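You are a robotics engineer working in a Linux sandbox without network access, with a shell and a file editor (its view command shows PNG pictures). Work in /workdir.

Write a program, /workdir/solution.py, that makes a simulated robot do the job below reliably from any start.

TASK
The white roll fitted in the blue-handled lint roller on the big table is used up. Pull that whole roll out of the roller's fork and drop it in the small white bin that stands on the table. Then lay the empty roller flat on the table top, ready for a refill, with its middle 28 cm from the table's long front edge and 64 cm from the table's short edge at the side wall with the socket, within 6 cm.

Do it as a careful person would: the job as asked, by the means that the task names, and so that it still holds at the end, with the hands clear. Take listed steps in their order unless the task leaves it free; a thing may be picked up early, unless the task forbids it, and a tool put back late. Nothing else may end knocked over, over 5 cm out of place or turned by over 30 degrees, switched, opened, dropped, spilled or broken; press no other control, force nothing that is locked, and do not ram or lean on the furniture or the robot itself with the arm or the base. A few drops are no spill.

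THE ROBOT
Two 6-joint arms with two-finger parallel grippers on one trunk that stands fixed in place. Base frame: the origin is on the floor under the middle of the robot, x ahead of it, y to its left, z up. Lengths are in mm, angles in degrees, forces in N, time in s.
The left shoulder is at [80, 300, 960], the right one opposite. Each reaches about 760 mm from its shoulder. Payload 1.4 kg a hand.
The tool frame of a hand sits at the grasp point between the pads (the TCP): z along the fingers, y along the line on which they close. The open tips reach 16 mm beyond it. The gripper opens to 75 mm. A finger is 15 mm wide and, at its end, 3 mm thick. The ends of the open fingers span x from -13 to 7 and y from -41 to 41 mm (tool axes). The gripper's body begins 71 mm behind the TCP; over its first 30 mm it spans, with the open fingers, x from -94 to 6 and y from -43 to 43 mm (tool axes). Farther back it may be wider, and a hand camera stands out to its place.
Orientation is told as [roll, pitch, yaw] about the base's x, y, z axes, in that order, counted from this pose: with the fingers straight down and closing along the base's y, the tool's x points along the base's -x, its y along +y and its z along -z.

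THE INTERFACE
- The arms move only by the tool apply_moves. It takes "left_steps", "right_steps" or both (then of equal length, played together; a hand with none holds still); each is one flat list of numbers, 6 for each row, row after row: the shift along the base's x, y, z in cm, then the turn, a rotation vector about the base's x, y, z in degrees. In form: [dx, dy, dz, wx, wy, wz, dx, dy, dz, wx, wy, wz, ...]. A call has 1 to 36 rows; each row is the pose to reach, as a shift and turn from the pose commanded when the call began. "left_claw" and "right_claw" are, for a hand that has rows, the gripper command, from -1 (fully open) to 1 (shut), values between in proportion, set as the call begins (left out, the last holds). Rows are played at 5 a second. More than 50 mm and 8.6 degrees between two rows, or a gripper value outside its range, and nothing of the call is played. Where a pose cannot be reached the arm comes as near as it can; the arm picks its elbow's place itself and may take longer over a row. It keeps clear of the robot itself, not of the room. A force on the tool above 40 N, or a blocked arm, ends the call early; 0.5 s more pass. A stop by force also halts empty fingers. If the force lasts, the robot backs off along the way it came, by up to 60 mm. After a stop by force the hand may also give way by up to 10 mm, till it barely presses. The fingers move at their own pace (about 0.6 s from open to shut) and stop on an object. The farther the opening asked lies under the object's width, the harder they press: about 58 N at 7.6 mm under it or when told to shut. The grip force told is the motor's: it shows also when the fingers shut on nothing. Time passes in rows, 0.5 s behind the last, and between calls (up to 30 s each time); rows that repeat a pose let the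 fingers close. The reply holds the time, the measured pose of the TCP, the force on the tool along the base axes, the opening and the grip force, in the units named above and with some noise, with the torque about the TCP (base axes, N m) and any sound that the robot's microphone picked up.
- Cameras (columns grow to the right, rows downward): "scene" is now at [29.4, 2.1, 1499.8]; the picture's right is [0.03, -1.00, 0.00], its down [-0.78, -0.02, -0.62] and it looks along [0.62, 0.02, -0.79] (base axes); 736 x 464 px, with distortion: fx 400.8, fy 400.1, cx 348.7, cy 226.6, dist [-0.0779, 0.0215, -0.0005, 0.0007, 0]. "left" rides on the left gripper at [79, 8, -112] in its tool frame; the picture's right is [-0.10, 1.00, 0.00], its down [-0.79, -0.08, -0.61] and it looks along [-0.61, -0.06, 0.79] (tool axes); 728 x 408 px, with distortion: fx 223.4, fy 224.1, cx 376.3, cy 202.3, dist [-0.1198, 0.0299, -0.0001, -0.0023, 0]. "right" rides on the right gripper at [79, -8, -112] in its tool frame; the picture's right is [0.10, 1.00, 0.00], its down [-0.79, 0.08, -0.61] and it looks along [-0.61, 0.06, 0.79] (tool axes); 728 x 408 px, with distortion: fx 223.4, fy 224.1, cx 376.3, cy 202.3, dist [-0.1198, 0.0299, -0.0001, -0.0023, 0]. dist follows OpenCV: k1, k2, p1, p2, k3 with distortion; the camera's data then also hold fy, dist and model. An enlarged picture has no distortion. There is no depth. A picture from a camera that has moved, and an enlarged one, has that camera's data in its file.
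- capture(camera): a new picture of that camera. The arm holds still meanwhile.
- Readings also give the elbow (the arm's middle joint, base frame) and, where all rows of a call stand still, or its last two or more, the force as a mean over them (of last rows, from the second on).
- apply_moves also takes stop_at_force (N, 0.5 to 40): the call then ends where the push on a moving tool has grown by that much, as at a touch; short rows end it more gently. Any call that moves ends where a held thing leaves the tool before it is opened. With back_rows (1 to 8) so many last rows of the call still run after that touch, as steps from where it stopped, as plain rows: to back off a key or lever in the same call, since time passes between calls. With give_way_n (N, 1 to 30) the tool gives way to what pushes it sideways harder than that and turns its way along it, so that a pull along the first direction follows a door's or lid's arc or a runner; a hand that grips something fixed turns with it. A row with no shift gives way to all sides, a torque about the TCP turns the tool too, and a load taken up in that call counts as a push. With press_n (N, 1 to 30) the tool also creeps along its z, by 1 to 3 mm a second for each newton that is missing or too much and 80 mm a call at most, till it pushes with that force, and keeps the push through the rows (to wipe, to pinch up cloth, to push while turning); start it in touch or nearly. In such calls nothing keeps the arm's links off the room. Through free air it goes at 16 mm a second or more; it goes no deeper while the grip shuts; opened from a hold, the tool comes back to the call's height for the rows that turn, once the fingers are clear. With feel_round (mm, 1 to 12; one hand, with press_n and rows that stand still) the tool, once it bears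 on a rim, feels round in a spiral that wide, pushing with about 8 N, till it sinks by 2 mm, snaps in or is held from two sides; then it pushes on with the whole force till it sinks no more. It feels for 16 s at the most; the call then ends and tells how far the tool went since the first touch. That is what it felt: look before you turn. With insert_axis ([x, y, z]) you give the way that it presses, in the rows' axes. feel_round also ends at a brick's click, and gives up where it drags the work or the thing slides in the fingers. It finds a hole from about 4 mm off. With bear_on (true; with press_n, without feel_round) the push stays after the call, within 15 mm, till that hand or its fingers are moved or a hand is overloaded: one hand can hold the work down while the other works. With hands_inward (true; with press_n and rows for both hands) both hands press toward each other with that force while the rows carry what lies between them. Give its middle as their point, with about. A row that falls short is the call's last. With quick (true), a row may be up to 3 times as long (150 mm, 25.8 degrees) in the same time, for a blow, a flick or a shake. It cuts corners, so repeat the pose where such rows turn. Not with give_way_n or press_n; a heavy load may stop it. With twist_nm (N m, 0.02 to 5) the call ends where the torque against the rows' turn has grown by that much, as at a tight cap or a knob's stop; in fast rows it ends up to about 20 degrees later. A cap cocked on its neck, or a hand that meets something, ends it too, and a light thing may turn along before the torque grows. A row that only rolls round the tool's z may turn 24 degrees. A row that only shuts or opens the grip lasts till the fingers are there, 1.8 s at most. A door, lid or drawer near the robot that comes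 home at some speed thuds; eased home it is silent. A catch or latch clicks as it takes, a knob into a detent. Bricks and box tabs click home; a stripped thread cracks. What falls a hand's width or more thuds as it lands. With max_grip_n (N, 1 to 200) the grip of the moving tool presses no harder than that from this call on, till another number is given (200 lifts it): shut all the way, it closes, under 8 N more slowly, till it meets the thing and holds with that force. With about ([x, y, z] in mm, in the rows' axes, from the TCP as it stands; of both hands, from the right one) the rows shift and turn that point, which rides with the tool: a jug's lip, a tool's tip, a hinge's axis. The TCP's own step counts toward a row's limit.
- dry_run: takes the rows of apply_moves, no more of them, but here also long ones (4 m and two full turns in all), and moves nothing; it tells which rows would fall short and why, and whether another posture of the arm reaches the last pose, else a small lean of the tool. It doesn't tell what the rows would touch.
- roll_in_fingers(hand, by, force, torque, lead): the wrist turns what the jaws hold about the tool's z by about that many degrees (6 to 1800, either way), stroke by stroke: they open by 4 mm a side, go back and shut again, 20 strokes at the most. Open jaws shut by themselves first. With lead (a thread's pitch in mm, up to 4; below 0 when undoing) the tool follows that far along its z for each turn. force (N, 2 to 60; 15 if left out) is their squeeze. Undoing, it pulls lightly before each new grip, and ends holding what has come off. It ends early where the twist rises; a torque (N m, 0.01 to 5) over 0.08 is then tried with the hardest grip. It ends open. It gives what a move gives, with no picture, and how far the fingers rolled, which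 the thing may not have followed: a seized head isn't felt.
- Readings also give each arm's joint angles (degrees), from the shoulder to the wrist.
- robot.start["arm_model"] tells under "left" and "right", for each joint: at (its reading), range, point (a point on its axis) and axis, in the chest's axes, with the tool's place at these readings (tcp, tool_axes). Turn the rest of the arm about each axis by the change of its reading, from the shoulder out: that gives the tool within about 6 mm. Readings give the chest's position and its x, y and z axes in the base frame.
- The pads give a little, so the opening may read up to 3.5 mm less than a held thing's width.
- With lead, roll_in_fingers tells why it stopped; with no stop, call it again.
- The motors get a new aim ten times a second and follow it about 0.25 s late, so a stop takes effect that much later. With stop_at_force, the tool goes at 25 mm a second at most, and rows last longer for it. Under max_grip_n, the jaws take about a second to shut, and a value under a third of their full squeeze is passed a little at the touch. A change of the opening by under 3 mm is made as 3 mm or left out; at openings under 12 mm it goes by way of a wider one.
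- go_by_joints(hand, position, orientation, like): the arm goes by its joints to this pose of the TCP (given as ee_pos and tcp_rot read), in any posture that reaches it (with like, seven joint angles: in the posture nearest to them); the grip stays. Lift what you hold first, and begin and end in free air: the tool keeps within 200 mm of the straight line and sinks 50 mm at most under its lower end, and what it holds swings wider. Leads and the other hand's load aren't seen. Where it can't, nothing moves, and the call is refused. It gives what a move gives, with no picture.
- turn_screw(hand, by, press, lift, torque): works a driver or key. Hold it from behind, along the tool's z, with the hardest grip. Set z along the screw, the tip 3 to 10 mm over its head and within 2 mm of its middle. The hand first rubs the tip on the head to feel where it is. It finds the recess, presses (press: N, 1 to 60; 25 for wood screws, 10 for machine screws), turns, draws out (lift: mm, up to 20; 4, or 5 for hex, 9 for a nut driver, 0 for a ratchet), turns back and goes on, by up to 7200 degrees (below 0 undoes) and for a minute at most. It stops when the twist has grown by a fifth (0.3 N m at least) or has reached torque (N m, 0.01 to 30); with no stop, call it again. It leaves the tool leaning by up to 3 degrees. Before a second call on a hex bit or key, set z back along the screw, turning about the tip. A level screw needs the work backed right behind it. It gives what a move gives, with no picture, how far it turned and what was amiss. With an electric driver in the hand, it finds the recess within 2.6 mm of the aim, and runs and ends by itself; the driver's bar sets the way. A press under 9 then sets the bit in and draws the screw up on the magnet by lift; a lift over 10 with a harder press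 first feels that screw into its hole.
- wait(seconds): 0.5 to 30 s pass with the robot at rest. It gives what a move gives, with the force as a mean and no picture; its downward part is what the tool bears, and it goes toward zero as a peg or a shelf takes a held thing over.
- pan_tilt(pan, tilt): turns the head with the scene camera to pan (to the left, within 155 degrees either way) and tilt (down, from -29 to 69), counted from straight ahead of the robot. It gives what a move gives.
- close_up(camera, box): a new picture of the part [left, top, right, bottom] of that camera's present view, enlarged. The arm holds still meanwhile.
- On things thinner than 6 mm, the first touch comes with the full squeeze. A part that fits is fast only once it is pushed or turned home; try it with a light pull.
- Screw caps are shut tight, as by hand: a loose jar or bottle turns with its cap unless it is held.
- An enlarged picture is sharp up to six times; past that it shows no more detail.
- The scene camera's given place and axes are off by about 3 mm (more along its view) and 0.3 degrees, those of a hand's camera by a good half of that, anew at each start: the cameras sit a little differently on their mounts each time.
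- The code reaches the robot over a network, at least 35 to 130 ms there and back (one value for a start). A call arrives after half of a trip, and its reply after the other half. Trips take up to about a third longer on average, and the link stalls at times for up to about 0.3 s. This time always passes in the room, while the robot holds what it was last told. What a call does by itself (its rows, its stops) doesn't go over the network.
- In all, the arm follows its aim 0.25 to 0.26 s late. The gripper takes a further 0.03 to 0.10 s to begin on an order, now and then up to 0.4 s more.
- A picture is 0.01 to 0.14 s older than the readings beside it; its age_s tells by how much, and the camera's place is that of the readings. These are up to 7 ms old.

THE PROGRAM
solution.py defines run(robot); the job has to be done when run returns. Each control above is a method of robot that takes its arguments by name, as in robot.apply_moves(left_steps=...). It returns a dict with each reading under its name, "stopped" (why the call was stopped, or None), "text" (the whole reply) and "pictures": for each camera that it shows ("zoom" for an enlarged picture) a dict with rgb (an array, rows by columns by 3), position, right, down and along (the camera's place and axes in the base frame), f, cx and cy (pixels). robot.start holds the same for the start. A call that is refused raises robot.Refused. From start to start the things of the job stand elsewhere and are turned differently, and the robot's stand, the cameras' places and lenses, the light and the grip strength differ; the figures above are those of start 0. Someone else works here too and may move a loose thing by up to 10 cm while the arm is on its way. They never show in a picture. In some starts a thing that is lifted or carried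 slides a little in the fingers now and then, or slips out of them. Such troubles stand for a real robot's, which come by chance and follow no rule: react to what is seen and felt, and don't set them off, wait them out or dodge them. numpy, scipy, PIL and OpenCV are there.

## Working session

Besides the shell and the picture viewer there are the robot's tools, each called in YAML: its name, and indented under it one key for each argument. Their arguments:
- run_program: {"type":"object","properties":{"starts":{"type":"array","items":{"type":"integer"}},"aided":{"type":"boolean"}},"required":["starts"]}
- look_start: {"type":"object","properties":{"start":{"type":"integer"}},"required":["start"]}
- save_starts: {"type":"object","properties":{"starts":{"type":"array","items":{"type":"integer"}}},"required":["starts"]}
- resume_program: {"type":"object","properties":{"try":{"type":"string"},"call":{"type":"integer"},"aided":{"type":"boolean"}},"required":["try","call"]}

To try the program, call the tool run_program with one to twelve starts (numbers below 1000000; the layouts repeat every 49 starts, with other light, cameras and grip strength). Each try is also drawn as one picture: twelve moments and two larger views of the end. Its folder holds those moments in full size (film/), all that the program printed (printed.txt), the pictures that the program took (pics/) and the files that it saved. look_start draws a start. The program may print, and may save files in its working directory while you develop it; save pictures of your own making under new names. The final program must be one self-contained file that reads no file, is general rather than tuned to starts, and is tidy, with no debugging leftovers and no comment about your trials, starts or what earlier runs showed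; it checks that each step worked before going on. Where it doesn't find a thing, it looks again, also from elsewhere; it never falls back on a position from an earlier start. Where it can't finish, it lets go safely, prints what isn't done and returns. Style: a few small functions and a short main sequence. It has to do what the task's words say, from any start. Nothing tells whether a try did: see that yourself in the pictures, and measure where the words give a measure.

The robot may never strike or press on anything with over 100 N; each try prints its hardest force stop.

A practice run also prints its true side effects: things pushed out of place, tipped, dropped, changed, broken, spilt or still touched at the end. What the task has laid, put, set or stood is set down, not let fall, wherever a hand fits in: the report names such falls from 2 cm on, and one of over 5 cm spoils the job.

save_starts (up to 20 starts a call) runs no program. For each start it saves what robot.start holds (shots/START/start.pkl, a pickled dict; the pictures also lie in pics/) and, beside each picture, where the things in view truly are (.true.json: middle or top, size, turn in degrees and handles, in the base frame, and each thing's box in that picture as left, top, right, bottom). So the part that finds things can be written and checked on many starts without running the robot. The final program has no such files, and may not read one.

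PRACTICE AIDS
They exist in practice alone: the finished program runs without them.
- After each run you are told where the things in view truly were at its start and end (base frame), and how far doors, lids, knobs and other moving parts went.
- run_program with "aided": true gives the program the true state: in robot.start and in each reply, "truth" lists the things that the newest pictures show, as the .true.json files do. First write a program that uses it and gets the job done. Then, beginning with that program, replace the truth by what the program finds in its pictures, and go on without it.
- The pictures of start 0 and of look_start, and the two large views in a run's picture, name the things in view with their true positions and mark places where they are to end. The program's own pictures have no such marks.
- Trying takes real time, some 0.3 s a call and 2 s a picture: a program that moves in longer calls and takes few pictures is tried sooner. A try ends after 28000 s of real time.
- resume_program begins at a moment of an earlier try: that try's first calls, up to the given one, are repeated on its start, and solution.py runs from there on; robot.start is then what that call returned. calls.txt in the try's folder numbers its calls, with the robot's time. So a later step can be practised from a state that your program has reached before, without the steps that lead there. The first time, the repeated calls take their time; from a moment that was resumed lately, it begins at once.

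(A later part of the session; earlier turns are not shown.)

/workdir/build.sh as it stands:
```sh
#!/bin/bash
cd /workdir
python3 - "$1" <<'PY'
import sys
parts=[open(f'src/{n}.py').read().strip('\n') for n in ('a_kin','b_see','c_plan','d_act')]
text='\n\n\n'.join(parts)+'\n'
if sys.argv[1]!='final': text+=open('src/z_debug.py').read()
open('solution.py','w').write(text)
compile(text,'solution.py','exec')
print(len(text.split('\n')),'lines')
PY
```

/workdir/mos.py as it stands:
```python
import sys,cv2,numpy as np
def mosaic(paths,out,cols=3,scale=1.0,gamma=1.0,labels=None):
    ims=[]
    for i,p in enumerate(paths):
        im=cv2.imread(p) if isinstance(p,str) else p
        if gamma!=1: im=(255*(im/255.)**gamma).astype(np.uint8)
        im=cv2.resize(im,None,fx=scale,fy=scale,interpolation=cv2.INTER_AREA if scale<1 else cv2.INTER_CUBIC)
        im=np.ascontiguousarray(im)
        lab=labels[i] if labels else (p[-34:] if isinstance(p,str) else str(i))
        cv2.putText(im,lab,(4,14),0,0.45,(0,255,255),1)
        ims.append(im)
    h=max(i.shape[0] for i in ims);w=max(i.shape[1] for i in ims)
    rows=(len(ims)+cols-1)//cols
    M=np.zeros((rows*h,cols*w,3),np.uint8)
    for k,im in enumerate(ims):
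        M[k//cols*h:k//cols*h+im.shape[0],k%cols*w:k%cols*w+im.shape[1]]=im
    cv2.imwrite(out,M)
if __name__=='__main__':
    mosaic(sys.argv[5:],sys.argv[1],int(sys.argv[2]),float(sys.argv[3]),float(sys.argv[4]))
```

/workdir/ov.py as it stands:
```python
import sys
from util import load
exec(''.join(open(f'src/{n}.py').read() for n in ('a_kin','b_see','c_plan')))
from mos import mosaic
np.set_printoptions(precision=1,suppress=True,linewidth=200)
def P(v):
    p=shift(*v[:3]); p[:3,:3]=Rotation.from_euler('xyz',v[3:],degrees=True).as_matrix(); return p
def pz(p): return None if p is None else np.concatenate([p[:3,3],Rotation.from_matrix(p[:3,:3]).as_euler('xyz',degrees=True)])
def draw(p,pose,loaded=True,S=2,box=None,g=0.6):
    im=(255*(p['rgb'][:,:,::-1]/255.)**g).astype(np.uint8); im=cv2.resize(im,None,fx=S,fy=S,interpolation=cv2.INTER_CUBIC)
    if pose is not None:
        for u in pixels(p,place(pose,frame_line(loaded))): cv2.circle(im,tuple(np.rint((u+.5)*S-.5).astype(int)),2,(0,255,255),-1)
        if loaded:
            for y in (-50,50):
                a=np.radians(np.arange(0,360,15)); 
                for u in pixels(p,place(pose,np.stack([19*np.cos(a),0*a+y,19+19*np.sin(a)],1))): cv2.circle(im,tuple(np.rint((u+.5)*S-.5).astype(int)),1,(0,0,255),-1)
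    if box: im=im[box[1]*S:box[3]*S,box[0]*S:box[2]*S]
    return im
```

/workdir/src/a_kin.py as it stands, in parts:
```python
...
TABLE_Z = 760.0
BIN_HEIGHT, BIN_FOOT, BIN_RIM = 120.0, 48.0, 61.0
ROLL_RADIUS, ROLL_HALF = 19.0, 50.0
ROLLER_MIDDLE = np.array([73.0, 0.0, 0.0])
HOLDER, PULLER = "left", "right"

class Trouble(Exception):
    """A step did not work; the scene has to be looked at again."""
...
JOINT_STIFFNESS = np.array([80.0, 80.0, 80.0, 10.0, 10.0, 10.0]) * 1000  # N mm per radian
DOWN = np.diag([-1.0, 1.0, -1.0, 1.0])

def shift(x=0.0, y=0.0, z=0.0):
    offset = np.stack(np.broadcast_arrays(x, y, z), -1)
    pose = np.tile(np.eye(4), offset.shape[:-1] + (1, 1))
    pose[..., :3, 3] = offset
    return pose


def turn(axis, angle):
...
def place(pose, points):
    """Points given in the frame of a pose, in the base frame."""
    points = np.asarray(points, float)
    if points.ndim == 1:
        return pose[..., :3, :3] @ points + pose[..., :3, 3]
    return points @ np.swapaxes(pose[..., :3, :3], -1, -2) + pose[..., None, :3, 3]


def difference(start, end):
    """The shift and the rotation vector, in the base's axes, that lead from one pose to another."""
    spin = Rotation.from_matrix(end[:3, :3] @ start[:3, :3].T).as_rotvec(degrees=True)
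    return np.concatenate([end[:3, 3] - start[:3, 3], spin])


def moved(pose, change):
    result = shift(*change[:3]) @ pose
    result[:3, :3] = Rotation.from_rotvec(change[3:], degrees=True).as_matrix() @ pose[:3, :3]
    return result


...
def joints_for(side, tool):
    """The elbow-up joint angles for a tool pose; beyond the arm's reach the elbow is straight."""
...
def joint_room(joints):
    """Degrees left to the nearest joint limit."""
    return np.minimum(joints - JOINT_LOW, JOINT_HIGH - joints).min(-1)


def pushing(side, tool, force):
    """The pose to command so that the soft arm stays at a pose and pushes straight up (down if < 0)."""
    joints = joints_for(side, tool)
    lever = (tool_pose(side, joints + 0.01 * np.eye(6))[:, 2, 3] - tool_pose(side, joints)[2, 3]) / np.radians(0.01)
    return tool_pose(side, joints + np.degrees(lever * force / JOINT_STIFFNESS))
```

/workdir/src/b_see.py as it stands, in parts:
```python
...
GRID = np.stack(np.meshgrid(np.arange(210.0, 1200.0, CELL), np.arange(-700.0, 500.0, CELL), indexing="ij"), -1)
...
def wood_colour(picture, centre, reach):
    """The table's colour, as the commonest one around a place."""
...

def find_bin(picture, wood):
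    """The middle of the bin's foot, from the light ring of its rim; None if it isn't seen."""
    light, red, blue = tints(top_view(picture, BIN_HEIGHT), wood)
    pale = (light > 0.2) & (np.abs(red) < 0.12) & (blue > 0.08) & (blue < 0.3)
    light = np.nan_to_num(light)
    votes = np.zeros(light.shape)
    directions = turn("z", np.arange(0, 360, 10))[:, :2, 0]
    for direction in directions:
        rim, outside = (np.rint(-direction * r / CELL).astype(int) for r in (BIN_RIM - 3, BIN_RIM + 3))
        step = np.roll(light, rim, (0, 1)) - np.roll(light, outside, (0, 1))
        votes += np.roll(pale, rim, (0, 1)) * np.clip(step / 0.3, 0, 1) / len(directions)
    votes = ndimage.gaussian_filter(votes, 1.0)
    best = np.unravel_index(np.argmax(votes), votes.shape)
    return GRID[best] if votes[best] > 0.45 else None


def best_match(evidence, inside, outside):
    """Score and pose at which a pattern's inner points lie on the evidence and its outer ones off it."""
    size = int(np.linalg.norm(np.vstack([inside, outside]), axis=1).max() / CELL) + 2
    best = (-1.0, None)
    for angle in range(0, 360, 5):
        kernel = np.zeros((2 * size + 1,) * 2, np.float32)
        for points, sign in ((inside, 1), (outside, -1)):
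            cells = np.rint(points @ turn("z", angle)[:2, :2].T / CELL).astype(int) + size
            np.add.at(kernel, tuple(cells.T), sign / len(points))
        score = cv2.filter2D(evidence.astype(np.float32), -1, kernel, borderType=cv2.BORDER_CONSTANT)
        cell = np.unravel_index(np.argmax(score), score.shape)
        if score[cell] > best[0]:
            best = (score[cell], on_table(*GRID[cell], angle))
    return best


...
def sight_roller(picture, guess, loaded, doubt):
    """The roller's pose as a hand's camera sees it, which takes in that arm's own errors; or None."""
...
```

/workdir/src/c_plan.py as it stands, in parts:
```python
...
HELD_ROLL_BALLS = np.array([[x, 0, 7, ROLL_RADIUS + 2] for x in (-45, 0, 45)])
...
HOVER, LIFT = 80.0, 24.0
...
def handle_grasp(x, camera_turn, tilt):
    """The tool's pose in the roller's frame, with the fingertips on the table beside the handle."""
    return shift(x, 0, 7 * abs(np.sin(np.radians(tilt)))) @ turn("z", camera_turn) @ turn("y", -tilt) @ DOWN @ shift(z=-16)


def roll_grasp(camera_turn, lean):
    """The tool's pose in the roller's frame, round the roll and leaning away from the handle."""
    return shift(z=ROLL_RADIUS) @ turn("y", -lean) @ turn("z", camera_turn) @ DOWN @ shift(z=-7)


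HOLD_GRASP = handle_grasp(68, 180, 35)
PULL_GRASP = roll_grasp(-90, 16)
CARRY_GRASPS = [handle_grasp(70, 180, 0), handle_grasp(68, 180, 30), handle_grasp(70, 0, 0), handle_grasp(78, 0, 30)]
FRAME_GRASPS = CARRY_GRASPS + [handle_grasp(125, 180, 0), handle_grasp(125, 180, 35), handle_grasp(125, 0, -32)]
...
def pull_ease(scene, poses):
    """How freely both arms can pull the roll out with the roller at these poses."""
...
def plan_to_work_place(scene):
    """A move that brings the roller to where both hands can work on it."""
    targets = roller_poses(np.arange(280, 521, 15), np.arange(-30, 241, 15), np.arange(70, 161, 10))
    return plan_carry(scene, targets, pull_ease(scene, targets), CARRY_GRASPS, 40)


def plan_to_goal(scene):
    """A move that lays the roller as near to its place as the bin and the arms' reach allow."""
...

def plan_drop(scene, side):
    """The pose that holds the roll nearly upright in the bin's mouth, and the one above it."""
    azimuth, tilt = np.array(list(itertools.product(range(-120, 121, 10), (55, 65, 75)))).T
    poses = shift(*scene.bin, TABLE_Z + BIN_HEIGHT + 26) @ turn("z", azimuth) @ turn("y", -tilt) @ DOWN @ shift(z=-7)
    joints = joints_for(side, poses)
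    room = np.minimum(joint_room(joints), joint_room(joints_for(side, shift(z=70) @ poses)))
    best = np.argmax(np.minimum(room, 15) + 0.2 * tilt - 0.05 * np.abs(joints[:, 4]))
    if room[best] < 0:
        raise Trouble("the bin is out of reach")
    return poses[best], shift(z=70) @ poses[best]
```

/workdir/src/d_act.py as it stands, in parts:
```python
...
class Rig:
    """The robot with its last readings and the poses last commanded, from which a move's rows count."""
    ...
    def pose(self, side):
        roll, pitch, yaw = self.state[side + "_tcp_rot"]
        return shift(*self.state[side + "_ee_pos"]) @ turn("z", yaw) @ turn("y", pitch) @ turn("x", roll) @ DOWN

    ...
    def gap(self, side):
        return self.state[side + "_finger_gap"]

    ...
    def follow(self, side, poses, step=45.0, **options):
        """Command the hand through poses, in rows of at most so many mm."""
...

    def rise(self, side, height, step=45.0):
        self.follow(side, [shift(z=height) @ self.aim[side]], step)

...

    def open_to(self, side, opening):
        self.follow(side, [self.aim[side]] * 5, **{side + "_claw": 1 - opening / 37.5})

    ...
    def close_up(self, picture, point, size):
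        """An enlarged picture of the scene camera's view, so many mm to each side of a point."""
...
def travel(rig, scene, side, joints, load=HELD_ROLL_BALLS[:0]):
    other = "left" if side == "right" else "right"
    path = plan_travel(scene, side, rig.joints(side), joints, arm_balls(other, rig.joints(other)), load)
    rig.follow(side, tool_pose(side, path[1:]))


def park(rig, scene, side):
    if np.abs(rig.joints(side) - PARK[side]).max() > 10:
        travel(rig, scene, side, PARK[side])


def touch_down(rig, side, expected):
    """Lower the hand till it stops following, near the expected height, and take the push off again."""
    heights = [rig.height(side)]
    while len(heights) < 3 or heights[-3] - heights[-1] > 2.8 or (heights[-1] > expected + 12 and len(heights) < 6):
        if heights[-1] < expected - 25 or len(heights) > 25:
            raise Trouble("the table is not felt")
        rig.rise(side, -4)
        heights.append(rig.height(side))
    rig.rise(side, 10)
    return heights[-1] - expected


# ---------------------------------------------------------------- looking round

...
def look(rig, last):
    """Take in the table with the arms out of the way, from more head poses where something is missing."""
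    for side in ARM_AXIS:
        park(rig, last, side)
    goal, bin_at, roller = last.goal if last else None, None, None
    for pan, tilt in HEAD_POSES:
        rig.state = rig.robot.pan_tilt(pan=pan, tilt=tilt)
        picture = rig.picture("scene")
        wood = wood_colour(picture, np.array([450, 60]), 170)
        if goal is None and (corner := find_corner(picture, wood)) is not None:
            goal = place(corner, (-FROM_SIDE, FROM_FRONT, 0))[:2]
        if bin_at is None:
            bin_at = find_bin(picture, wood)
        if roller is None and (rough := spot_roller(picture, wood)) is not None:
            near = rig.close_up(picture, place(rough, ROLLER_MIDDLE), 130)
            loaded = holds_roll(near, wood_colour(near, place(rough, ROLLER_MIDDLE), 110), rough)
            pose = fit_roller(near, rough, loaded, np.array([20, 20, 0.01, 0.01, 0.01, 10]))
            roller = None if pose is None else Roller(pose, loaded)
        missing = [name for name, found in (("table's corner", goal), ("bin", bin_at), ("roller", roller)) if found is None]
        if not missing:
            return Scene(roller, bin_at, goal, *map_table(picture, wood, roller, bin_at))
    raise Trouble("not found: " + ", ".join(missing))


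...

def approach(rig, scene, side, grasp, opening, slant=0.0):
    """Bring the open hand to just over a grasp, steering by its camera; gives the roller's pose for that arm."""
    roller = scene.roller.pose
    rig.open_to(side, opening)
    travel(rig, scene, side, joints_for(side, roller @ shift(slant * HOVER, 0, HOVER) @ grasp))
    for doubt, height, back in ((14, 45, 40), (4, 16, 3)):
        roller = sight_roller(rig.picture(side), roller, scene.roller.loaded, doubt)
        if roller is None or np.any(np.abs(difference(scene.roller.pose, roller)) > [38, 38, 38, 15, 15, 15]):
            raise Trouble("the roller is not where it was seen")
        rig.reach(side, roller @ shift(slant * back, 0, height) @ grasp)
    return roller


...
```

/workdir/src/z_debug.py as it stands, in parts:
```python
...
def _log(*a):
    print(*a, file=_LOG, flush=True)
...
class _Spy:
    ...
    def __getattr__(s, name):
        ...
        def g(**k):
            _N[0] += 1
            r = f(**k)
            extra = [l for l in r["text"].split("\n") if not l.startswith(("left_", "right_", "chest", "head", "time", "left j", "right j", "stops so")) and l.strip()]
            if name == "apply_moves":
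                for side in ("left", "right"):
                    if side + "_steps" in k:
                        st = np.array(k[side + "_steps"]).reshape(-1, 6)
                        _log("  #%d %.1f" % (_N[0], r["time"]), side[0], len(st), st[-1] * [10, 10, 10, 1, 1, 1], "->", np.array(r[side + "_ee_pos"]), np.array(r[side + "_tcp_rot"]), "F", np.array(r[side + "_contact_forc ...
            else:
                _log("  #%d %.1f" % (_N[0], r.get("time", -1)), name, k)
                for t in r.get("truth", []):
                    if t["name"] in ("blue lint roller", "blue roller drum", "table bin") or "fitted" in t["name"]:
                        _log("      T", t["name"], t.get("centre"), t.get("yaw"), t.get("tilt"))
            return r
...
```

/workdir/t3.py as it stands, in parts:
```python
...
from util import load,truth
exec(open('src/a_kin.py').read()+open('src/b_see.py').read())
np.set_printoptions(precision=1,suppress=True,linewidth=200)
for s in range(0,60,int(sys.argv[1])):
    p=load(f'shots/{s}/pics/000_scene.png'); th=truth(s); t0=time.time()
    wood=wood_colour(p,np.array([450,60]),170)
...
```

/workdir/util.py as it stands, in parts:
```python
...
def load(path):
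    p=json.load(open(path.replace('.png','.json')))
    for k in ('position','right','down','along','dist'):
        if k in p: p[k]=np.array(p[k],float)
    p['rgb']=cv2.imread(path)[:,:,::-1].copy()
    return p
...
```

View /workdir/v/a.png

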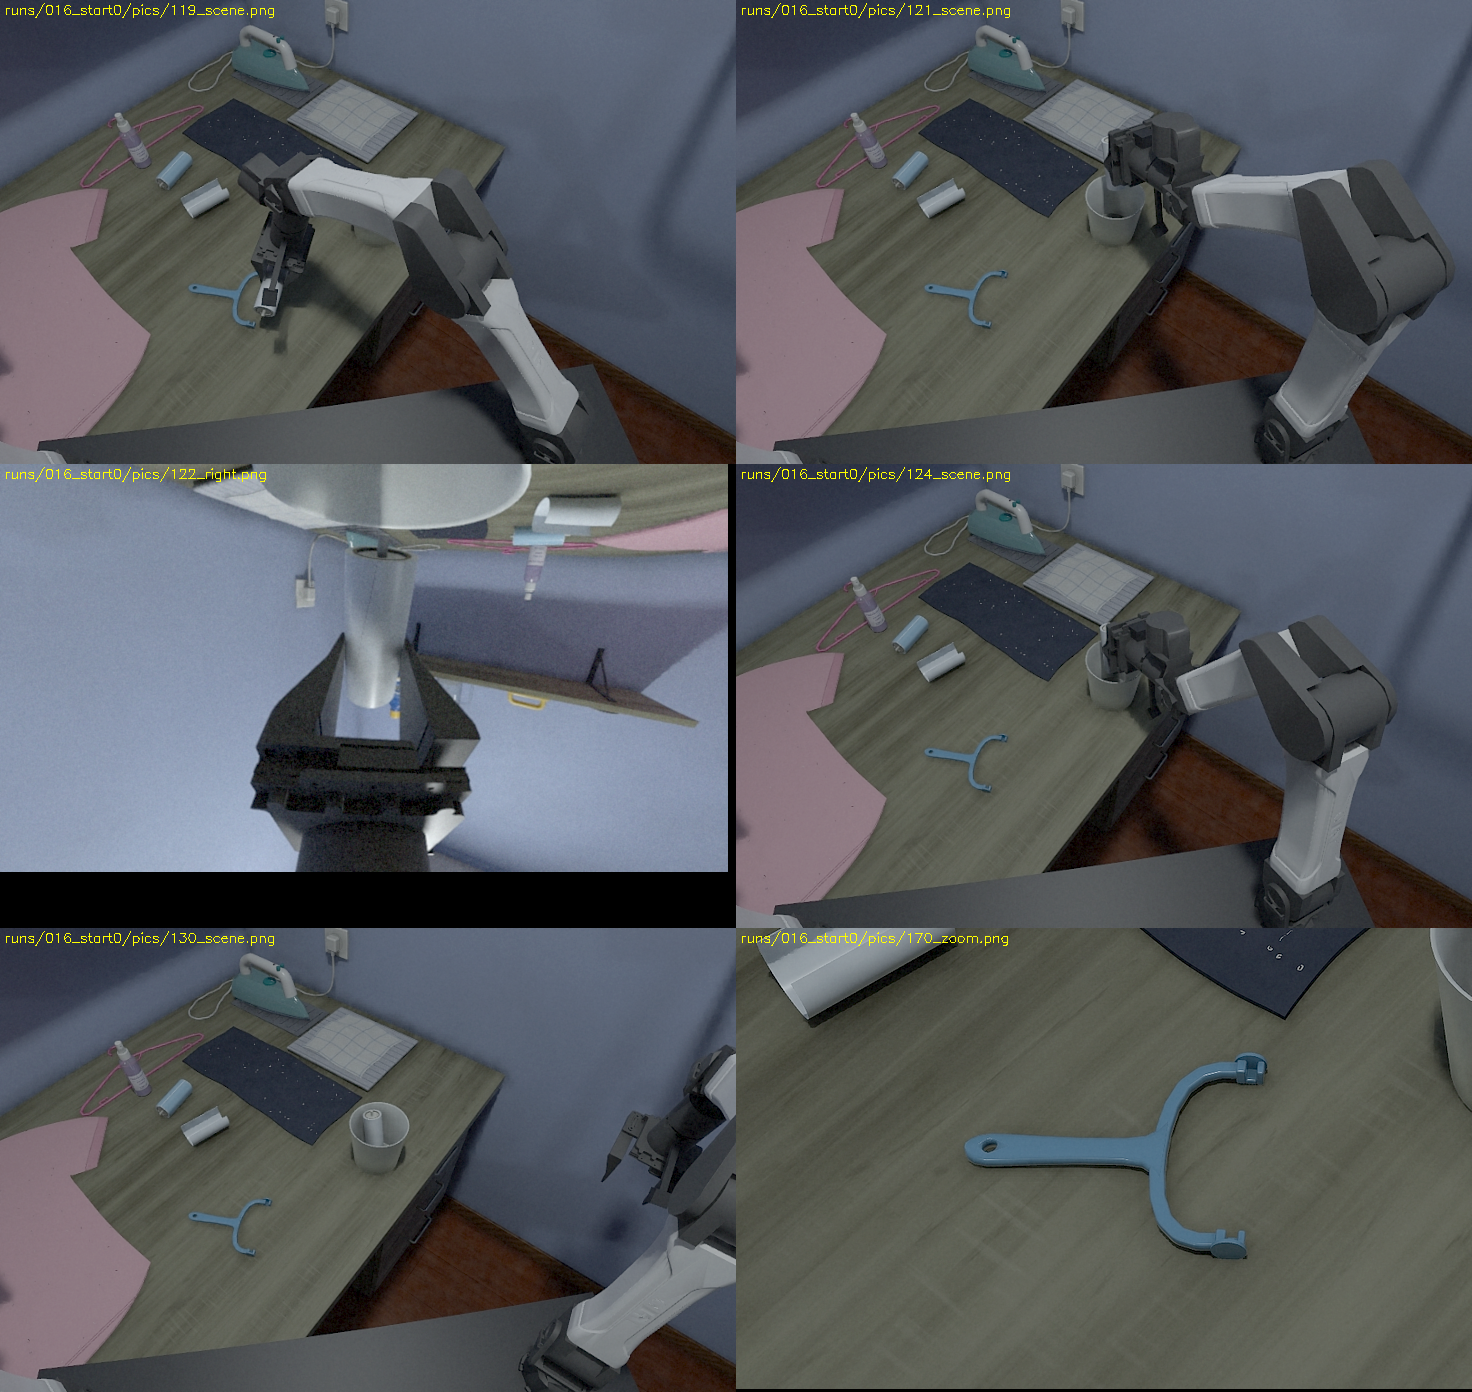

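```bash
cd /workdir && python3 - <<'EOF'
exec(open('ov.py').read())
src=open('src/b_see.py').read(); a=src.index('def find_bin'); b=src.index('def best_match')
exec(src[a:b].replace("return GRID[best] if votes[best] > 0.45 else None","far=np.linalg.norm(GRID-GRID[best],axis=-1)>25; return GRID[best],round(votes[best],2),round(votes[far].max(),2)"))
for n in ('005','119','121','124','130'):
    p=load(f'runs/016_start0/pics/{n}_scene.png'); print(n,find_bin(p,wood_colour(p,np.array([450,60]),170)))
for s in range(0,60,4):
    p=load(f'shots/{s}/pics/000_scene.png'); print(s,find_bin(p,wood_colour(p,np.array([450,60]),170)))
EOF
```

```text
005 (array([ 562., -146.]), np.float64(0.86), np.float64(0.24))
119 (array([ 552., -196.]), np.float64(0.36), np.float64(0.36))
121 (array([ 518., -364.]), np.float64(0.42), np.float64(0.29))
124 (array([ 458., -320.]), np.float64(0.32), np.float64(0.25))
130 (array([ 562., -146.]), np.float64(0.73), np.float64(0.22))
0 (array([ 562., -146.]), np.float64(0.86), np.float64(0.35))
4 (array([ 538., -216.]), np.float64(0.74), np.float64(0.25))
8 (array([ 646., -254.]), np.float64(0.85), np.float64(0.25))
12 (array([ 562., -276.]), np.float64(0.56), np.float64(0.25))
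16 (array([ 516., -170.]), np.float64(0.84), np.float64(0.27))
20 (array([548., -22.]), np.float64(0.85), np.float64(0.26))
24 (array([ 548., -250.]), np.float64(0.63), np.float64(0.23))
28 (array([ 508., -172.]), np.float64(0.88), np.float64(0.27))
32 (array([ 534., -186.]), np.float64(0.9), np.float64(0.27))
36 (array([ 614., -258.]), np.float64(0.83), np.float64(0.26))
40 (array([ 632., -240.]), np.float64(0.85), np.float64(0.28))
44 (array([532., -72.]), np.float64(0.87), np.float64(0.34))
48 (array([ 578., -228.]), np.float64(0.73), np.float64(0.28))
52 (array([ 556., -154.]), np.float64(0.9), np.float64(0.35))
56 (array([ 546., -260.]), np.float64(0.59), np.float64(0.25))
```

```bash
cd /workdir && grep -A5 -E "#10[2-5] " runs/016_start0/log.txt | grep -E "#10|fitted" | cut -c1-150; python3 - <<'EOF'
exec(open('ov.py').read())
src=open('src/b_see.py').read(); a=src.index('def find_bin'); b=src.index('def best_match')
exec(src[a:b].replace("return GRID[best] if votes[best] > 0.45 else None","return votes"))
ims=[]
for n in ('119','121','124'):
    p=load(f'runs/016_start0/pics/{n}_scene.png'); v=find_bin(p,wood_colour(p,np.array([450,60]),170))
    d=np.linalg.norm(GRID-[562,-146],axis=-1); print(n,[round(v[(d>=a)&(d<b)].max(),2) for a,b in ((0,4),(4,10),(10,20),(20,50),(50,110))])
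EOF
```

```text
  #102 -1.0 capture {'camera': 'scene'}
      T blue roller's fitted roll [566.0, -144.0, 954.0] -164.0 93
  #103 -1.0 capture {'camera': 'right'}
      T blue roller's fitted roll [566.0, -144.0, 954.0] -164.0 93
  #104 131.8 r 3 [  2.2  -0.2 -69.2  -0.2  -0.8   0.1] -> [ 557.3 -146.9  910.3] [  0.7 -75.5  19.2] F [0.6 0.2 3. ] gap 37.9  
  #105 -1.0 capture {'camera': 'scene'}
      T blue roller's fitted roll [570.0, -143.0, 889.0] -163.0 93
  #106 133.7 r 5 [0. 0. 0. 0. 0. 0.] -> [ 557.3 -147.1  910.3] [ -0.5 -75.4  20.4] F [-0.3 -0.4  1.6] gap 69.9  
119 [np.float64(0.33), np.float64(0.34), np.float64(0.31), np.float64(0.35), np.float64(0.36)]
121 [np.float64(0.29), np.float64(0.26), np.float64(0.12), np.float64(0.06), np.float64(0.11)]
124 [np.float64(0.23), np.float64(0.21), np.float64(0.1), np.float64(0.06), np.float64(0.12)]
```

```bash
cd /workdir && python3 - <<'EOF'
s=open('src/b_see.py').read()
s=s.replace('''def find_bin(picture, wood):
    """The middle of the bin's foot, from the light ring of its rim; None if it isn't seen."""''','''def find_bin(picture, wood, near=None):
    """The middle of the bin's foot, from the light ring of its rim; near a place, part of the ring will do."""''')
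s=s.replace('''    votes = ndimage.gaussian_filter(votes, 1.0)
    best = np.unravel_index(np.argmax(votes), votes.shape)
    return GRID[best] if votes[best] > 0.45 else None
''','''    votes = ndimage.gaussian_filter(votes, 1.0)
    if near is not None:
        votes *= np.where(np.linalg.norm(GRID - near, axis=-1) < 125, 1.35, 0)
    best = np.unravel_index(np.argmax(votes), votes.shape)
    return GRID[best] if votes[best] > 0.48 else None
''')
open('src/b_see.py','w').write(s)

s=open('src/c_plan.py').read()
s=s.replace("HOLD_GRASP = handle_grasp(68, 180, 35)","HOLD_GRASP = handle_grasp(70, 180, 37)").replace("PULL_GRASP = roll_grasp(-90, 16)","PULL_GRASP = roll_grasp(-90, 20)")
a=s.index('def plan_drop')
s=s[:a]+'''def plan_drop(scene, side):
    """Poses with the roll nearly upright: short of the bin, over it, and in its mouth; or None."""
    azimuth, tilt = np.array(list(itertools.product(range(-120, 121, 10), (55, 65, 75)))).T
    mouth = shift(*scene.bin, TABLE_Z + BIN_HEIGHT + 28) @ turn("z", azimuth)
    hand = turn("y", -tilt) @ DOWN @ shift(z=-7)
    lead = 0.6 * ROLL_HALF * np.cos(np.radians(tilt))
    poses = np.array([mouth @ shift(lead - back, 0, up) @ hand for back, up in ((50, 85), (0, 80), (0, 0))])
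    joints = joints_for(side, poses)
    room = joint_room(joints).min(0)
    best = np.argmax(np.minimum(room, 15) + 0.2 * tilt - 0.05 * np.abs(joints[-1, :, 4]))
    return poses[:, best] if room[best] > 0 else None
'''
open('src/c_plan.py','w').write(s)

s=open('src/d_act.py').read()
a=s.index('    def rise'); b=s.index('    def open_to')
s=s[:a]+'''    def nudge(self, side, offset, step=25.0):
        self.follow(side, [shift(*offset) @ self.aim[side]], step)

    def reach(self, side, target, tolerance=2.0):
        """Bring the hand's reading to a pose in free air, making up for the arm's sag and friction."""
        last = np.inf
        for _ in range(4):
            miss = difference(self.pose(side), target)
            size = np.linalg.norm(miss)
            if size < tolerance:
                return
            if size > max(13, 0.75 * last):
                raise Trouble(f"the {side} hand does not get to its pose")
            self.follow(side, [moved(self.aim[side], miss * (1.0 if size > 12 else 0.8))], 25)
            last = size

'''+s[b:]
a=s.index('def touch_down'); b=s.index('# ---------------------------------------------------------------- looking round')
s=s[:a]+'''def touch_down(rig, side, expected, way=UP):
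    """Lower the hand till it stops following, and take the push off again; gives its height over the expected."""
    heights = [rig.height(side)]
    while len(heights) < 3 or heights[-3] - heights[-1] > 2.8 or (heights[-1] > expected + 12 and len(heights) < 6):
        if heights[-1] < expected - 25:
            raise Trouble("the table is not felt")
        rig.nudge(side, -4 * way)
        heights.append(rig.height(side))
    rig.nudge(side, 10 * way)
    return heights[-1] - expected


'''+s[b:]
a=s.index('def approach')
s=s[:a]+'''def approach(rig, scene, side, grasp, opening, way):
    """Lower the open hand to the table at a grasp, steering by its camera; way leads up in the roller's frame."""
    roller = scene.roller.pose
    rig.open_to(side, opening)
    travel(rig, scene, side, joints_for(side, roller @ shift(*HOVER * way) @ grasp))
    for doubt, height in ((14, 45), (4, 16)):
        roller = sight_roller(rig.picture(side), roller, scene.roller.loaded, doubt)
        if roller is None or np.any(np.abs(difference(scene.roller.pose, roller)) > [38, 38, 38, 15, 15, 15]):
            raise Trouble("the roller is not where it was seen")
        rig.reach(side, roller @ shift(*height * way) @ grasp)
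    if touch_down(rig, side, (roller @ grasp)[2, 3], roller[:3, :3] @ way) > 15:
        raise Trouble("the fingers do not get down to the table")


def grip(rig, side, widths, what):
    rig.open_to(side, 0)
    if not widths[0] < rig.gap(side) < widths[1]:
        raise Trouble(f"the {what} is not between the fingers")


def let_go(rig, side, way=UP):
    rig.open_to(side, min(max(rig.gap(side) + 15, 36), 75))
    rig.nudge(side, HOVER * way)


def carry(rig, scene, plan):
    """Lift the roller by a finger's width, move it along the planned path and set it down."""
    side = plan.side
    approach(rig, scene, side, plan.grasp, 40, UP)
    grip(rig, side, HANDLE_WIDTHS, "handle")
    start = rig.pose(side)
    path = shift(*(start - plan.path[0] @ plan.grasp)[:3, 3]) @ plan.path
    poses = path @ np.linalg.inv(path[0]) @ start
    rig.follow(side, shift(z=LIFT + 6) @ poses, 20)
    rig.reach(side, shift(z=18) @ poses[-1], 4)
    if rig.gap(side) < HANDLE_WIDTHS[0]:
        raise Trouble("the roller has slipped out")
    touch_down(rig, side, start[2, 3])
    let_go(rig, side)


def pull_roll(rig, scene):
    """Hold the handle down with one hand and pull the roll straight up out of its clips with the other."""
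    approach(rig, scene, HOLDER, HOLD_GRASP, 40, UP)
    grip(rig, HOLDER, HANDLE_WIDTHS, "handle")
    rig.follow(HOLDER, [pushing(HOLDER, rig.pose(HOLDER), -10)], 8)
    approach(rig, scene, PULLER, PULL_GRASP, 53, PULL_WAY)
    grip(rig, PULLER, ROLL_WIDTHS, "roll")
    held, gripped = rig.pose(HOLDER), rig.pose(PULLER)
    for force in range(4, 27, 2):
        rig.follow(HOLDER, [pushing(HOLDER, held, -min(12 + 1.4 * force, 30))], 8)
        rig.follow(PULLER, [pushing(PULLER, gripped, force)], 8)
        if rig.height(PULLER) > gripped[2, 3] + 25:
            break
    else:
        raise Trouble("the roll does not come out")
    rig.follow(PULLER, [shift(*scene.roller.pose[:3, :3] @ [-55, 0, 70]) @ gripped], 20)
    rig.follow(HOLDER, [rig.pose(HOLDER)], 10)
    let_go(rig, HOLDER)
    park(rig, scene, HOLDER)


def bin_roll(rig, scene, side):
    """Hold the roll end first into the bin's mouth and let it drop."""
    for aside in ((0, 0, 0), (0, 0, 0), (0, -70, 30), (0, 0, 0), (-70, 0, 30), (0, 0, 0)):
        poses = plan_drop(scene, side)
        if poses is None:
            raise Trouble("the bin is out of reach")
        travel(rig, scene, side, joints_for(side, shift(*aside) @ poses[0]), HELD_ROLL_BALLS)
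        if rig.gap(side) < ROLL_WIDTHS[0]:
            raise Trouble("the roll has slipped out")
        picture = rig.picture("scene")
        seen = find_bin(picture, wood_colour(picture, WORK_CENTRE, 170), scene.bin)
        if seen is not None and np.linalg.norm(seen - scene.bin) < 8:
            break
        scene = scene if seen is None else scene._replace(bin=seen)
    else:
        raise Trouble("the bin is not where it was seen")
    rig.reach(side, poses[1], 4)
    rig.reach(side, poses[2], 4)
    rig.picture("scene")
    let_go(rig, side)


def run(robot):
    rig, scene = Rig(robot), None
    for _ in range(6):
        scene = look(rig, scene)
        rig.close_up(rig.picture("scene"), np.array([*scene.bin, TABLE_Z + 100]), 80)
        if scene.roller.loaded and pull_ease(scene, scene.roller.pose) < 20:
            carry(rig, scene, plan_to_work_place(scene))
        elif scene.roller.loaded:
            pull_roll(rig, scene)
            bin_roll(rig, scene, PULLER)
        elif np.linalg.norm(place(scene.roller.pose, ROLLER_MIDDLE)[:2] - scene.goal) > 25:
            carry(rig, scene, plan_to_goal(scene))
        else:
            return
'''
s=s.replace("wood_colour(picture, np.array([450, 60]), 170)","wood_colour(picture, WORK_CENTRE, 170)")
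open('src/d_act.py','w').write(s)
s=open('src/a_kin.py').read()
s=s.replace('''HOLDER, PULLER =''','''HANDLE_WIDTHS, ROLL_WIDTHS = (12.0, 23.0), (30.0, 44.0)
WORK_CENTRE = np.array([450.0, 60.0])
HOLDER, PULLER =''')
s=s.replace('''DOWN = np.diag''','''UP = np.array([0.0, 0.0, 1.0])
DOWN = np.diag''')
open('src/a_kin.py','w').write(s)
s=open('src/c_plan.py').read()
s=s.replace('''CARRY_GRASPS =''','''PULL_WAY = np.array([-0.4, 0.0, 1.0])  # the puller comes down on a slant, clear of the holder
CARRY_GRASPS =''',1)
open('src/c_plan.py','w').write(s)
s=open('src/z_debug.py').read()
s=s.replace('''                for t in r.get("truth", []):
                    if t["name"] in ("blue lint roller", "blue roller drum", "table bin") or "fitted" in t["name"]:
                        _log("      T", t["name"], t.get("centre"), t.get("yaw"), t.get("tilt"))''','''                tt = [(t["name"].split()[-1], t.get("centre"), t.get("yaw"), t.get("tilt")) for t in r.get("truth", []) if t["name"] in ("blue lint roller", "table bin") or "fitted" in t["name"]]
                if tt: _log("      T", *tt)''')
open('src/z_debug.py','w').write(s)
EOF
cat > lg.sh <<'EOF'
#!/bin/bash
# brief log of a run: lg.sh NNN
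f=$(ls -d /workdir/runs/$1_*)/log.txt
grep -E "^(<<|!!|>> (carry|pull|bin|fetch|withdraw))|heard|stopped|short|Trace|Error" $f | grep -vE "let_go|spot_roller|holds_roll|find_corner|<< (approach|carry|pull_roll|bin_roll)|plan_drop" | sed 's/ [0-9.]*s$//' | cut -c1-${2:-170}
EOF
chmod +x lg.sh; ./build.sh dev; sed -i 's/d,_=plan_drop(sc,.right.)/d=plan_drop(sc,"right")[2]/' t4.py; python3 t4.py | cut -c1-200 | awk '{print}' | grep -E "NONE|pe +[0-9]+ \||off [1-9][0-9]" ; python3 t4.py | grep -oE "pe [0-9-]+ \|" | sort | uniq -c | head
```

```text
838 lines
 0 pe -165 l g3 to [445. 165.]   70 ease st 62 way 63 end 63 lie 141 pe 42 | l g0 to [523. 100.]   60 ease st 91 way 65 end 32 lie 98 off 0 | drop 75 31 22 0.2 0.3
 1 pe  -54 l g0 to [355. 195.]  100 ease st 81 way 79 end 97 lie 59 pe 50 | l g1 to [523. 100.]   80 ease st 83 way 48 end 57 lie 34 off 0 | drop 75 16 22 0.1 0.3
 2 pe   15 l g0 to [475. 120.]   70 ease st 53 way 84 end 68 lie 117 pe 41 | l g1 to [559.  64.]  100 ease st 64 way 73 end 53 lie 73 off 0 | drop 75 22 22 0.2 0.4
 3 pe  -61 l g2 to [310. 165.]   70 ease st 108 way 77 end 84 lie 57 pe 56 | l g0 to [488.  64.]   70 ease st 96 way 68 end 35 lie 76 off 0 | drop 75 32 22 0.2 0.4
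 4 pe  -57 l g1 to [445.  75.]  100 ease st 113 way 90 end 154 lie 70 pe 41 | l g5 to [649. -34.]  140 ease st 147 way 57 end 21 lie 58 off 18 | drop 75 26 22 0.2 0.3
 5 pe  -22 l g0 to [325. 105.]   70 ease st 44 way 44 end 112 lie 59 pe 59 | l g1 to [559.  -8.]  120 ease st 111 way 31 end 36 lie 31 off 0 | drop 75 39 22 0.2 0.4
 6 pe  -95 l g3 to [445. 150.]   70 ease st 158 way 57 end 57 lie 51 pe 52 | l g5 to [594.  28.]  100 ease st 29 way 29 end 29 lie 60 off 0 | drop 75 35 22 0.2 0.4
 8 pe  -11 l g0 to [355. 105.]   70 ease st 55 way 55 end 106 lie 45 pe 60 | l g1 to [559.  -7.]  120 ease st 104 way 65 end 36 lie 95 off 0 | drop 75 50 22 0.2 0.4
 9 pe  -25 l g0 to [385. 120.]  110 ease st 76 way 106 end 92 lie 103 pe 41 | l g0 to [523. 100.]   60 ease st 92 way 65 end 32 lie 100 off 0 | drop 75 19 22 0.2 0.4
10 pe  -48 l g0 to [310.  30.]  140 ease st 73 way 10 end 89 lie 69 pe 40 | l g0 to [488.  64.]   70 ease st 89 way 68 end 35 lie 108 off 0 | drop 75 19 22 0.5 0.5
11 pe  -30 l g0 to [340. 120.]  120 ease st 94 way 100 end 103 lie 80 pe 45 | l g1 to [559.  64.]  120 ease st 67 way 72 end 103 lie 87 off 0 | drop 75 44 22 0.2 0.3
12 pe -129 l g2 to [370.  90.]   70 ease st 38 way 60 end 60 lie 102 pe 62 | l g1 to [523.  28.]   80 ease st 107 way 69 end 31 lie 115 off 0 | drop 75 28 22 0.2 0.4
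14 pe   19 l g0 to [325. 150.]  110 ease st 114 way 91 end 113 lie 73 pe 41 | l g0 to [488.  64.]   70 ease st 113 way 42 end 35 lie 62 off 0 | drop 75 15 22 0.2 0.4
15 pe  -94 r g1 to [295.  45.]  140 ease st 107 way 42 end 42 lie 70 pe 46 | l g1 to [559.  -8.]  140 ease st 70 way 75 end 65 lie 96 off 0 | drop 75 26 22 0.3 0.7
16 pe  -63 l g0 to [340. 165.]  110 ease st 72 way 61 end 112 lie 41 pe 50 | l g1 to [523.  28.]  110 ease st 64 way 53 end 84 lie 53 off 0 | drop 75 20 22 0.2 0.4
17 pe -118 l g2 to [370. 150.]   70 ease st 70 way 57 end 87 lie 51 pe 59 | l g1 to [594. 100.]  120 ease st 76 way 76 end 54 lie 81 off 0 | drop 75 52 22 0.2 0.5
18 pe -102 l g2 to [355. 165.]   70 ease st 97 way 48 end 92 lie 28 pe 43 | l g1 to [523.  28.]   80 ease st 70 way 48 end 31 lie 77 off 0 | drop 75 20 22 0.2 0.5
19 pe  -95 l g3 to [475. 165.]   70 ease st 118 way 69 end 69 lie 110 pe 42 | l g1 to [559.  64.]  100 ease st 56 way 56 end 53 lie 83 off 0 | drop 75 28 22 0.2 0.4
20 pe   -9 l g0 to [400. 135.]   70 ease st 35 way 38 end 60 lie 79 pe 41 | l g0 to [491.  60.] -120 ease st 60 way 11 end 9 lie 36 off 45 | drop 75 44 22 0.2 0.1
21 pe  -28 l g0 to [295.  75.]  110 ease st 42 way 51 end 98 lie 59 pe 41 | NONE | drop 75 45 22 0.2 0.0
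22 pe  -86 l g3 to [490. 150.]   70 ease st 97 way 66 end 56 lie 121 pe 41 | l g1 to [559.  64.]  100 ease st 52 way 53 end 53 lie 49 off 0 | drop 75 18 22 0.2 0.4
23 pe  -40 l g2 to [370. 105.]   70 ease st 73 way 67 end 67 lie 68 pe 49 | l g5 to [594.  28.]  170 ease st 59 way 32 end 47 lie 32 off 0 | drop 75 24 22 0.2 0.4
25 pe  -49 l g0 to [385.  15.]  120 ease st 46 way 57 end 55 lie 38 pe 46 | l g1 to [559.  64.]  120 ease st 142 way 58 end 103 lie 95 off 0 | drop 75 32 22 0.2 0.6
26 pe  -60 l g0 to [400.  90.]  110 ease st 36 way 69 end 79 lie 93 pe 42 | l g1 to [559.  64.]  110 ease st 127 way 107 end 83 lie 94 off 0 | drop 75 31 22 0.3 0.3
27 pe  -92 r g0 to [325.  75.]  130 ease st 73 way 57 end 57 lie 100 pe 43 | l g1 to [523.  28.]  130 ease st 71 way 76 end 128 lie 103 off 0 | drop 75 17 22 0.2 0.5
28 pe  -60 l g0 to [475. 165.]   70 ease st 49 way 49 end 79 lie 110 pe 42 | l g1 to [559.  64.]  100 ease st 56 way 56 end 53 lie 98 off 0 | drop 75 19 22 0.2 0.4
29 pe  -26 l g0 to [280. 240.]   90 ease st 86 way 26 end 59 lie 60 pe 36 | l g1 to [531. 148.] -170 ease st 40 way 12 end 10 lie 7 off 49 | drop 75 30 22 0.2 0.0
30 pe  -65 r g0 to [430.   0.]  110 ease st 66 way 43 end 43 lie 101 pe 43 | l g1 to [559.  -8.]  120 ease st 173 way 69 end 36 lie 95 off 0 | drop 75 47 22 0.2 0.3
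31 pe  -25 l g0 to [445. 165.]   80 ease st 81 way 48 end 88 lie 28 pe 43 | l g1 to [559.   0.]  180 ease st 93 way 27 end 27 lie 27 off 8 | drop 75 32 22 0.2 0.2
32 pe -170 l g2 to [385. 165.]   70 ease st 52 way 68 end 96 lie 48 pe 50 | l g1 to [523.  28.]   80 ease st 66 way 66 end 31 lie 81 off 0 | drop 75 25 22 0.2 0.4
33 pe  -75 l g0 to [325. 180.]  100 ease st 54 way 51 end 88 lie 31 pe 46 | l g0 to [491.  68.] -150 ease st 88 way 7 end 5 lie 16 off 51 | drop 75 32 22 0.2 0.0
34 pe -149 l g2 to [295. 180.]   70 ease st 101 way 46 end 71 lie 28 pe 43 | l g1 to [523.  28.]   80 ease st 72 way 44 end 31 lie 80 off 0 | drop 75 27 22 0.2 0.5
35 pe -160 l g3 to [415. 210.]   80 ease st 80 way 44 end 44 lie 27 pe 42 | l g1 to [559.  64.]  180 ease st 73 way 47 end 46 lie 37 off 0 | drop 75 24 22 0.2 0.3
37 pe -152 NONE
38 pe  -56 l g1 to [385. 120.]  110 ease st 45 way 77 end 107 lie 93 pe 41 | l g5 to [594.  28.]  110 ease st 72 way 76 end 95 lie 96 off 0 | drop 75 40 22 0.3 0.5
39 pe  -21 l g0 to [355. 120.]   70 ease st 44 way 44 end 109 lie 68 pe 60 | l g1 to [559.  64.]  100 ease st 96 way 83 end 53 lie 98 off 0 | drop 75 38 22 0.2 0.5
40 pe  -32 r g0 to [400. -30.]  120 ease st 70 way 77 end 77 lie 67 pe 42 | l g1 to [559.  -8.]  120 ease st 178 way 69 end 36 lie 95 off 0 | drop 75 46 22 0.2 0.6
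41 pe -184 l g2 to [295. 195.]   70 ease st 60 way 45 end 68 lie 25 pe 40 | l g3 to [488.  72.]   10 ease st 34 way 28 end 26 lie 30 off 8 | drop 75 23 22 0.3 0.3
42 pe  -25 l g0 to [385. 240.]   80 ease st 67 way 32 end 110 lie 34 pe 40 | l g3 to [496.  80.]  -20 ease st 54 way 23 end 21 lie 20 off 18 | drop 75 16 22 0.2 0.1
43 pe  -25 l g0 to [325. 105.]  120 ease st 44 way 60 end 76 lie 105 pe 40 | NONE | drop 75 40 22 0.2 0.0
45 pe  -65 l g0 to [340. 120.]  120 ease st 62 way 62 end 103 lie 87 pe 45 | l g1 to [523.  28.]  120 ease st 67 way 72 end 124 lie 95 off 0 | drop 75 29 22 0.3 0.4
46 pe -185 r g0 to [325.  75.]  130 ease st 47 way 35 end 57 lie 100 pe 43 | l g1 to [559.   0.]  180 ease st 71 way 28 end 27 lie 27 off 8 | drop 75 26 22 0.3 0.4
47 pe  -32 l g0 to [340. 165.]  110 ease st 95 way 101 end 86 lie 100 pe 50 | l g1 to [523. 100.]  100 ease st 64 way 35 end 66 lie 33 off 0 | drop 75 20 22 0.2 0.3
48 pe  -25 l g0 to [475. 135.]   80 ease st 60 way 54 end 67 lie 71 pe 41 | l g1 to [559.  -8.]  120 ease st 89 way 69 end 36 lie 77 off 0 | drop 75 32 22 0.2 0.5
      1 pe 36 |
      4 pe 40 |
      9 pe 41 |
      6 pe 42 |
      6 pe 43 |
      2 pe 45 |
      3 pe 46 |
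      1 pe 49 |
      4 pe 50 |
      1 pe 52 |
```

run_program:
  starts: [0,3,16]
  aided: true

```text
start 0: the program ran to its end; ended at 184 s after 145 calls; force stops 0; side effects: none; picture: runs/017_start0/film.png
truly, at the start (base frame, mm): blue lint roller middle [562.0, 169.0, 774.0], turned 60.0 degrees; table bin middle [547.0, -147.0, 820.0], turned 25.0 degrees; clothes care table top [547.0, 371.0, 760.0], turned -45.0 degrees; blue roller drum middle [497.0, 206.0, 779.0], turned to 0.0 degrees (shut 0.0, open 360.0); blue roller's outer sheet middle [679.0, 240.0, 780.0], its own corners [[664.0, 289.0, 807.0], [717.0, 207.0, 807.0], [687.0, 187.0, 802.0], [634.0, 269.0, 802.0]], 48% lying open; wrapped refill roll middle [788.0, 329.0, 779.0], turned -30.0 degrees; wrapped refill drum middle [788.0, 329.0, 779.0], turned to 0.0 degrees (shut 0.0, open 360.0); refill wrapper middle [788.0, 329.0, 780.0], its own corners [[745.0, 351.0, 799.0], [830.0, 302.0, 799.0], [829.0, 301.0, 799.0], [744.0, 350.0, 799.0]], 37% lying open; polo shirt middle [394.0, 719.0, 762.0], its own corners (two of the hem, then the upper outer ends) [[6.0, 684.0, 762.0], [358.0, 331.0, 762.0], [774.0, 558.0, 761.0], [233.0, 1100.0, 761.0]], the middle of its top edge [615.0, 940.0, 762.0], 100% lying open
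truly, at the end (base frame, mm): blue lint roller middle [522.0, 99.0, 768.0], turned 171.0 degrees; blue roller's fitted roll middle [552.0, -131.0, 819.0], turned -89.0 degrees; table bin middle [548.0, -147.0, 820.0], turned 25.0 degrees; clothes care table top [547.0, 371.0, 760.0], turned -45.0 degrees; polo shirt middle [394.0, 719.0, 762.0], its own corners (two of the hem, then the upper outer ends) [[6.0, 684.0, 762.0], [358.0, 331.0, 762.0], [774.0, 558.0, 761.0], [233.0, 1100.0, 761.0]], the middle of its top edge [615.0, 940.0, 762.0], 100% lying open
truly, parts that move: blue roller drum turns from 0 (shut) to 360 (open) degrees: 0 at the start, -90.7 to 20.9 on the way, 20.9 at the end; wrapped refill drum turns from 0 (shut) to 360 (open) degrees: 0 at the start, 0 to 0 on the way, 0 at the end; fabric spray pump slides from 0 (shut) to 5 (open) mm: -0 at the start, -0 to -0 on the way, -0 at the end; top care table drawer slides from 0 (shut) to 359 (open) mm: 0 at the start, 0 to 0 on the way, 0 at the end

start 3: the program ran to its end; ended at 175 s after 143 calls; force stops 0; side effects: none; picture: runs/017_start3/film.png
truly, at the start (base frame, mm): blue lint roller middle [348.0, 123.0, 774.0], turned 115.0 degrees; blue roller's fitted roll middle [281.0, 91.0, 779.0], turned 115.0 degrees; table bin middle [551.0, -153.0, 820.0], turned 100.0 degrees; clothes care table top [512.0, 335.0, 760.0], turned -45.0 degrees; blue roller drum middle [281.0, 91.0, 779.0], turned to 0.0 degrees (shut 0.0, open 360.0); blue roller's outer sheet middle [643.0, 205.0, 780.0], its own corners [[628.0, 254.0, 807.0], [682.0, 171.0, 807.0], [652.0, 152.0, 802.0], [598.0, 234.0, 802.0]], 48% lying open; wrapped refill roll middle [753.0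, 293.0, 779.0], turned -30.0 degrees; wrapped refill drum middle [753.0, 293.0, 779.0], turned to 0.0 degrees (shut 0.0, open 360.0); refill wrapper middle [753.0, 293.0, 780.0], its own corners [[710.0, 316.0, 799.0], [794.0, 267.0, 799.0], [793.0, 265.0, 799.0], [709.0, 314.0, 799.0]], 37% lying open; polo shirt middle [358.0, 684.0, 762.0], its own corners (two of the hem, then the upper outer ends) [[-29.0, 649.0, 762.0], [322.0, 295.0, 762.0], [738.0, 522.0, 761.0], [197.0, 1064.0, 761.0]], the middle of its top edge [580.0, 905.0, 762.0], 100% lying open; top care table drawer middle [715.0, -243.0, 618.0], slid to 0.0 (shut 0.0, open 359.0); fabric spray pump middle [813.0, 389.0, 912.0], slid to -0.0 (shut 0.0, open 5.0); fabric spray bottle middle [813.0, 389.0, 830.0], turned -45.0 degrees
truly, at the end (base frame, mm): blue lint roller middle [484.0, 66.0, 768.0], turned 161.0 degrees; blue roller's fitted roll middle [566.0, -158.0, 818.0], turned -163.0 degrees; table bin middle [552.0, -153.0, 820.0], turned 100.0 degrees; clothes care table top [512.0, 335.0, 760.0], turned -45.0 degrees; polo shirt middle [358.0, 684.0, 762.0], its own corners (two of the hem, then the upper outer ends) [[-29.0, 649.0, 762.0], [322.0, 295.0, 762.0], [738.0, 522.0, 761.0], [197.0, 1064.0, 761.0]], the middle of its top edge [580.0, 905.0, 762.0], 100% lying open
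truly, parts that move: blue roller drum turns from 0 (shut) to 360 (open) degrees: 0 at the start, -119.1 to 0.1 on the way, -110.3 at the end; wrapped refill drum turns from 0 (shut) to 360 (open) degrees: 0 at the start, 0 to 0 on the way, 0 at the end; top care table drawer slides from 0 (shut) to 359 (open) mm: 0 at the start, 0 to 0 on the way, 0 at the end; fabric spray pump slides from 0 (shut) to 5 (open) mm: -0 at the start, -0 to -0 on the way, -0 at the end

start 16: the program ran to its end; ended at 173 s after 148 calls; force stops 0; side effects: none; picture: runs/017_start16/film.png
truly, at the start (base frame, mm): blue lint roller middle [333.0, 43.0, 774.0], turned -32.0 degrees; blue roller's fitted roll middle [372.0, 105.0, 779.0], turned -32.0 degrees; table bin middle [508.0, -170.0, 820.0], turned -35.0 degrees; clothes care table top [547.0, 300.0, 760.0], turned -45.0 degrees; blue roller drum middle [372.0, 105.0, 779.0], turned to 0.0 degrees (shut 0.0, open 360.0); blue roller's outer sheet middle [679.0, 170.0, 780.0], its own corners [[664.0, 218.0, 807.0], [717.0, 136.0, 807.0], [687.0, 116.0, 802.0], [634.0, 199.0, 802.0]], 48% lying open; polo shirt middle [394.0, 649.0, 762.0], its own corners (two of the hem, then the upper outer ends) [[6.0, 613.0, 762.0], [358.0, 260.0, 762.0], [774.0, 487.0, 761.0], [233.0, 1029.0, 761.0]], the middle of its top edge [615.0, 870.0, 762.0], 100% lying open; wrapped refill drum middle [788.0, 258.0, 779.0], turned to 0.0 degrees (shut 0.0, open 360.0); refill wrapper middle [788.0, 258.0, 780.0], its own corners [[745.0, 281.0, 799.0], [830.0, 232.0, 799.0], [829.0, 230.0, 799.0], [744.0, 279.0, 799.0]], 37% lying open; top care table drawer middle [750.0, -278.0, 618.0], slid to 0.0 (shut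 0.0, open 359.0)
truly, at the end (base frame, mm): blue lint roller middle [532.0, 27.0, 768.0], turned -160.0 degrees; blue roller's fitted roll middle [527.0, -164.0, 820.0], turned -148.0 degrees; table bin middle [509.0, -170.0, 820.0], turned -35.0 degrees; clothes care table top [547.0, 300.0, 760.0], turned -45.0 degrees; polo shirt middle [394.0, 649.0, 762.0], its own corners (two of the hem, then the upper outer ends) [[6.0, 613.0, 762.0], [358.0, 260.0, 762.0], [774.0, 487.0, 761.0], [233.0, 1029.0, 761.0]], the middle of its top edge [615.0, 870.0, 762.0], 100% lying open
truly, parts that move: blue roller drum turns from 0 (shut) to 360 (open) degrees: 0 at the start, -65.9 to 0 on the way, -61.3 at the end; wrapped refill drum turns from 0 (shut) to 360 (open) degrees: 0 at the start, 0 to 0 on the way, 0 at the end; top care table drawer slides from 0 (shut) to 359 (open) mm: 0 at the start, 0 to 0 on the way, 0 at the end
```

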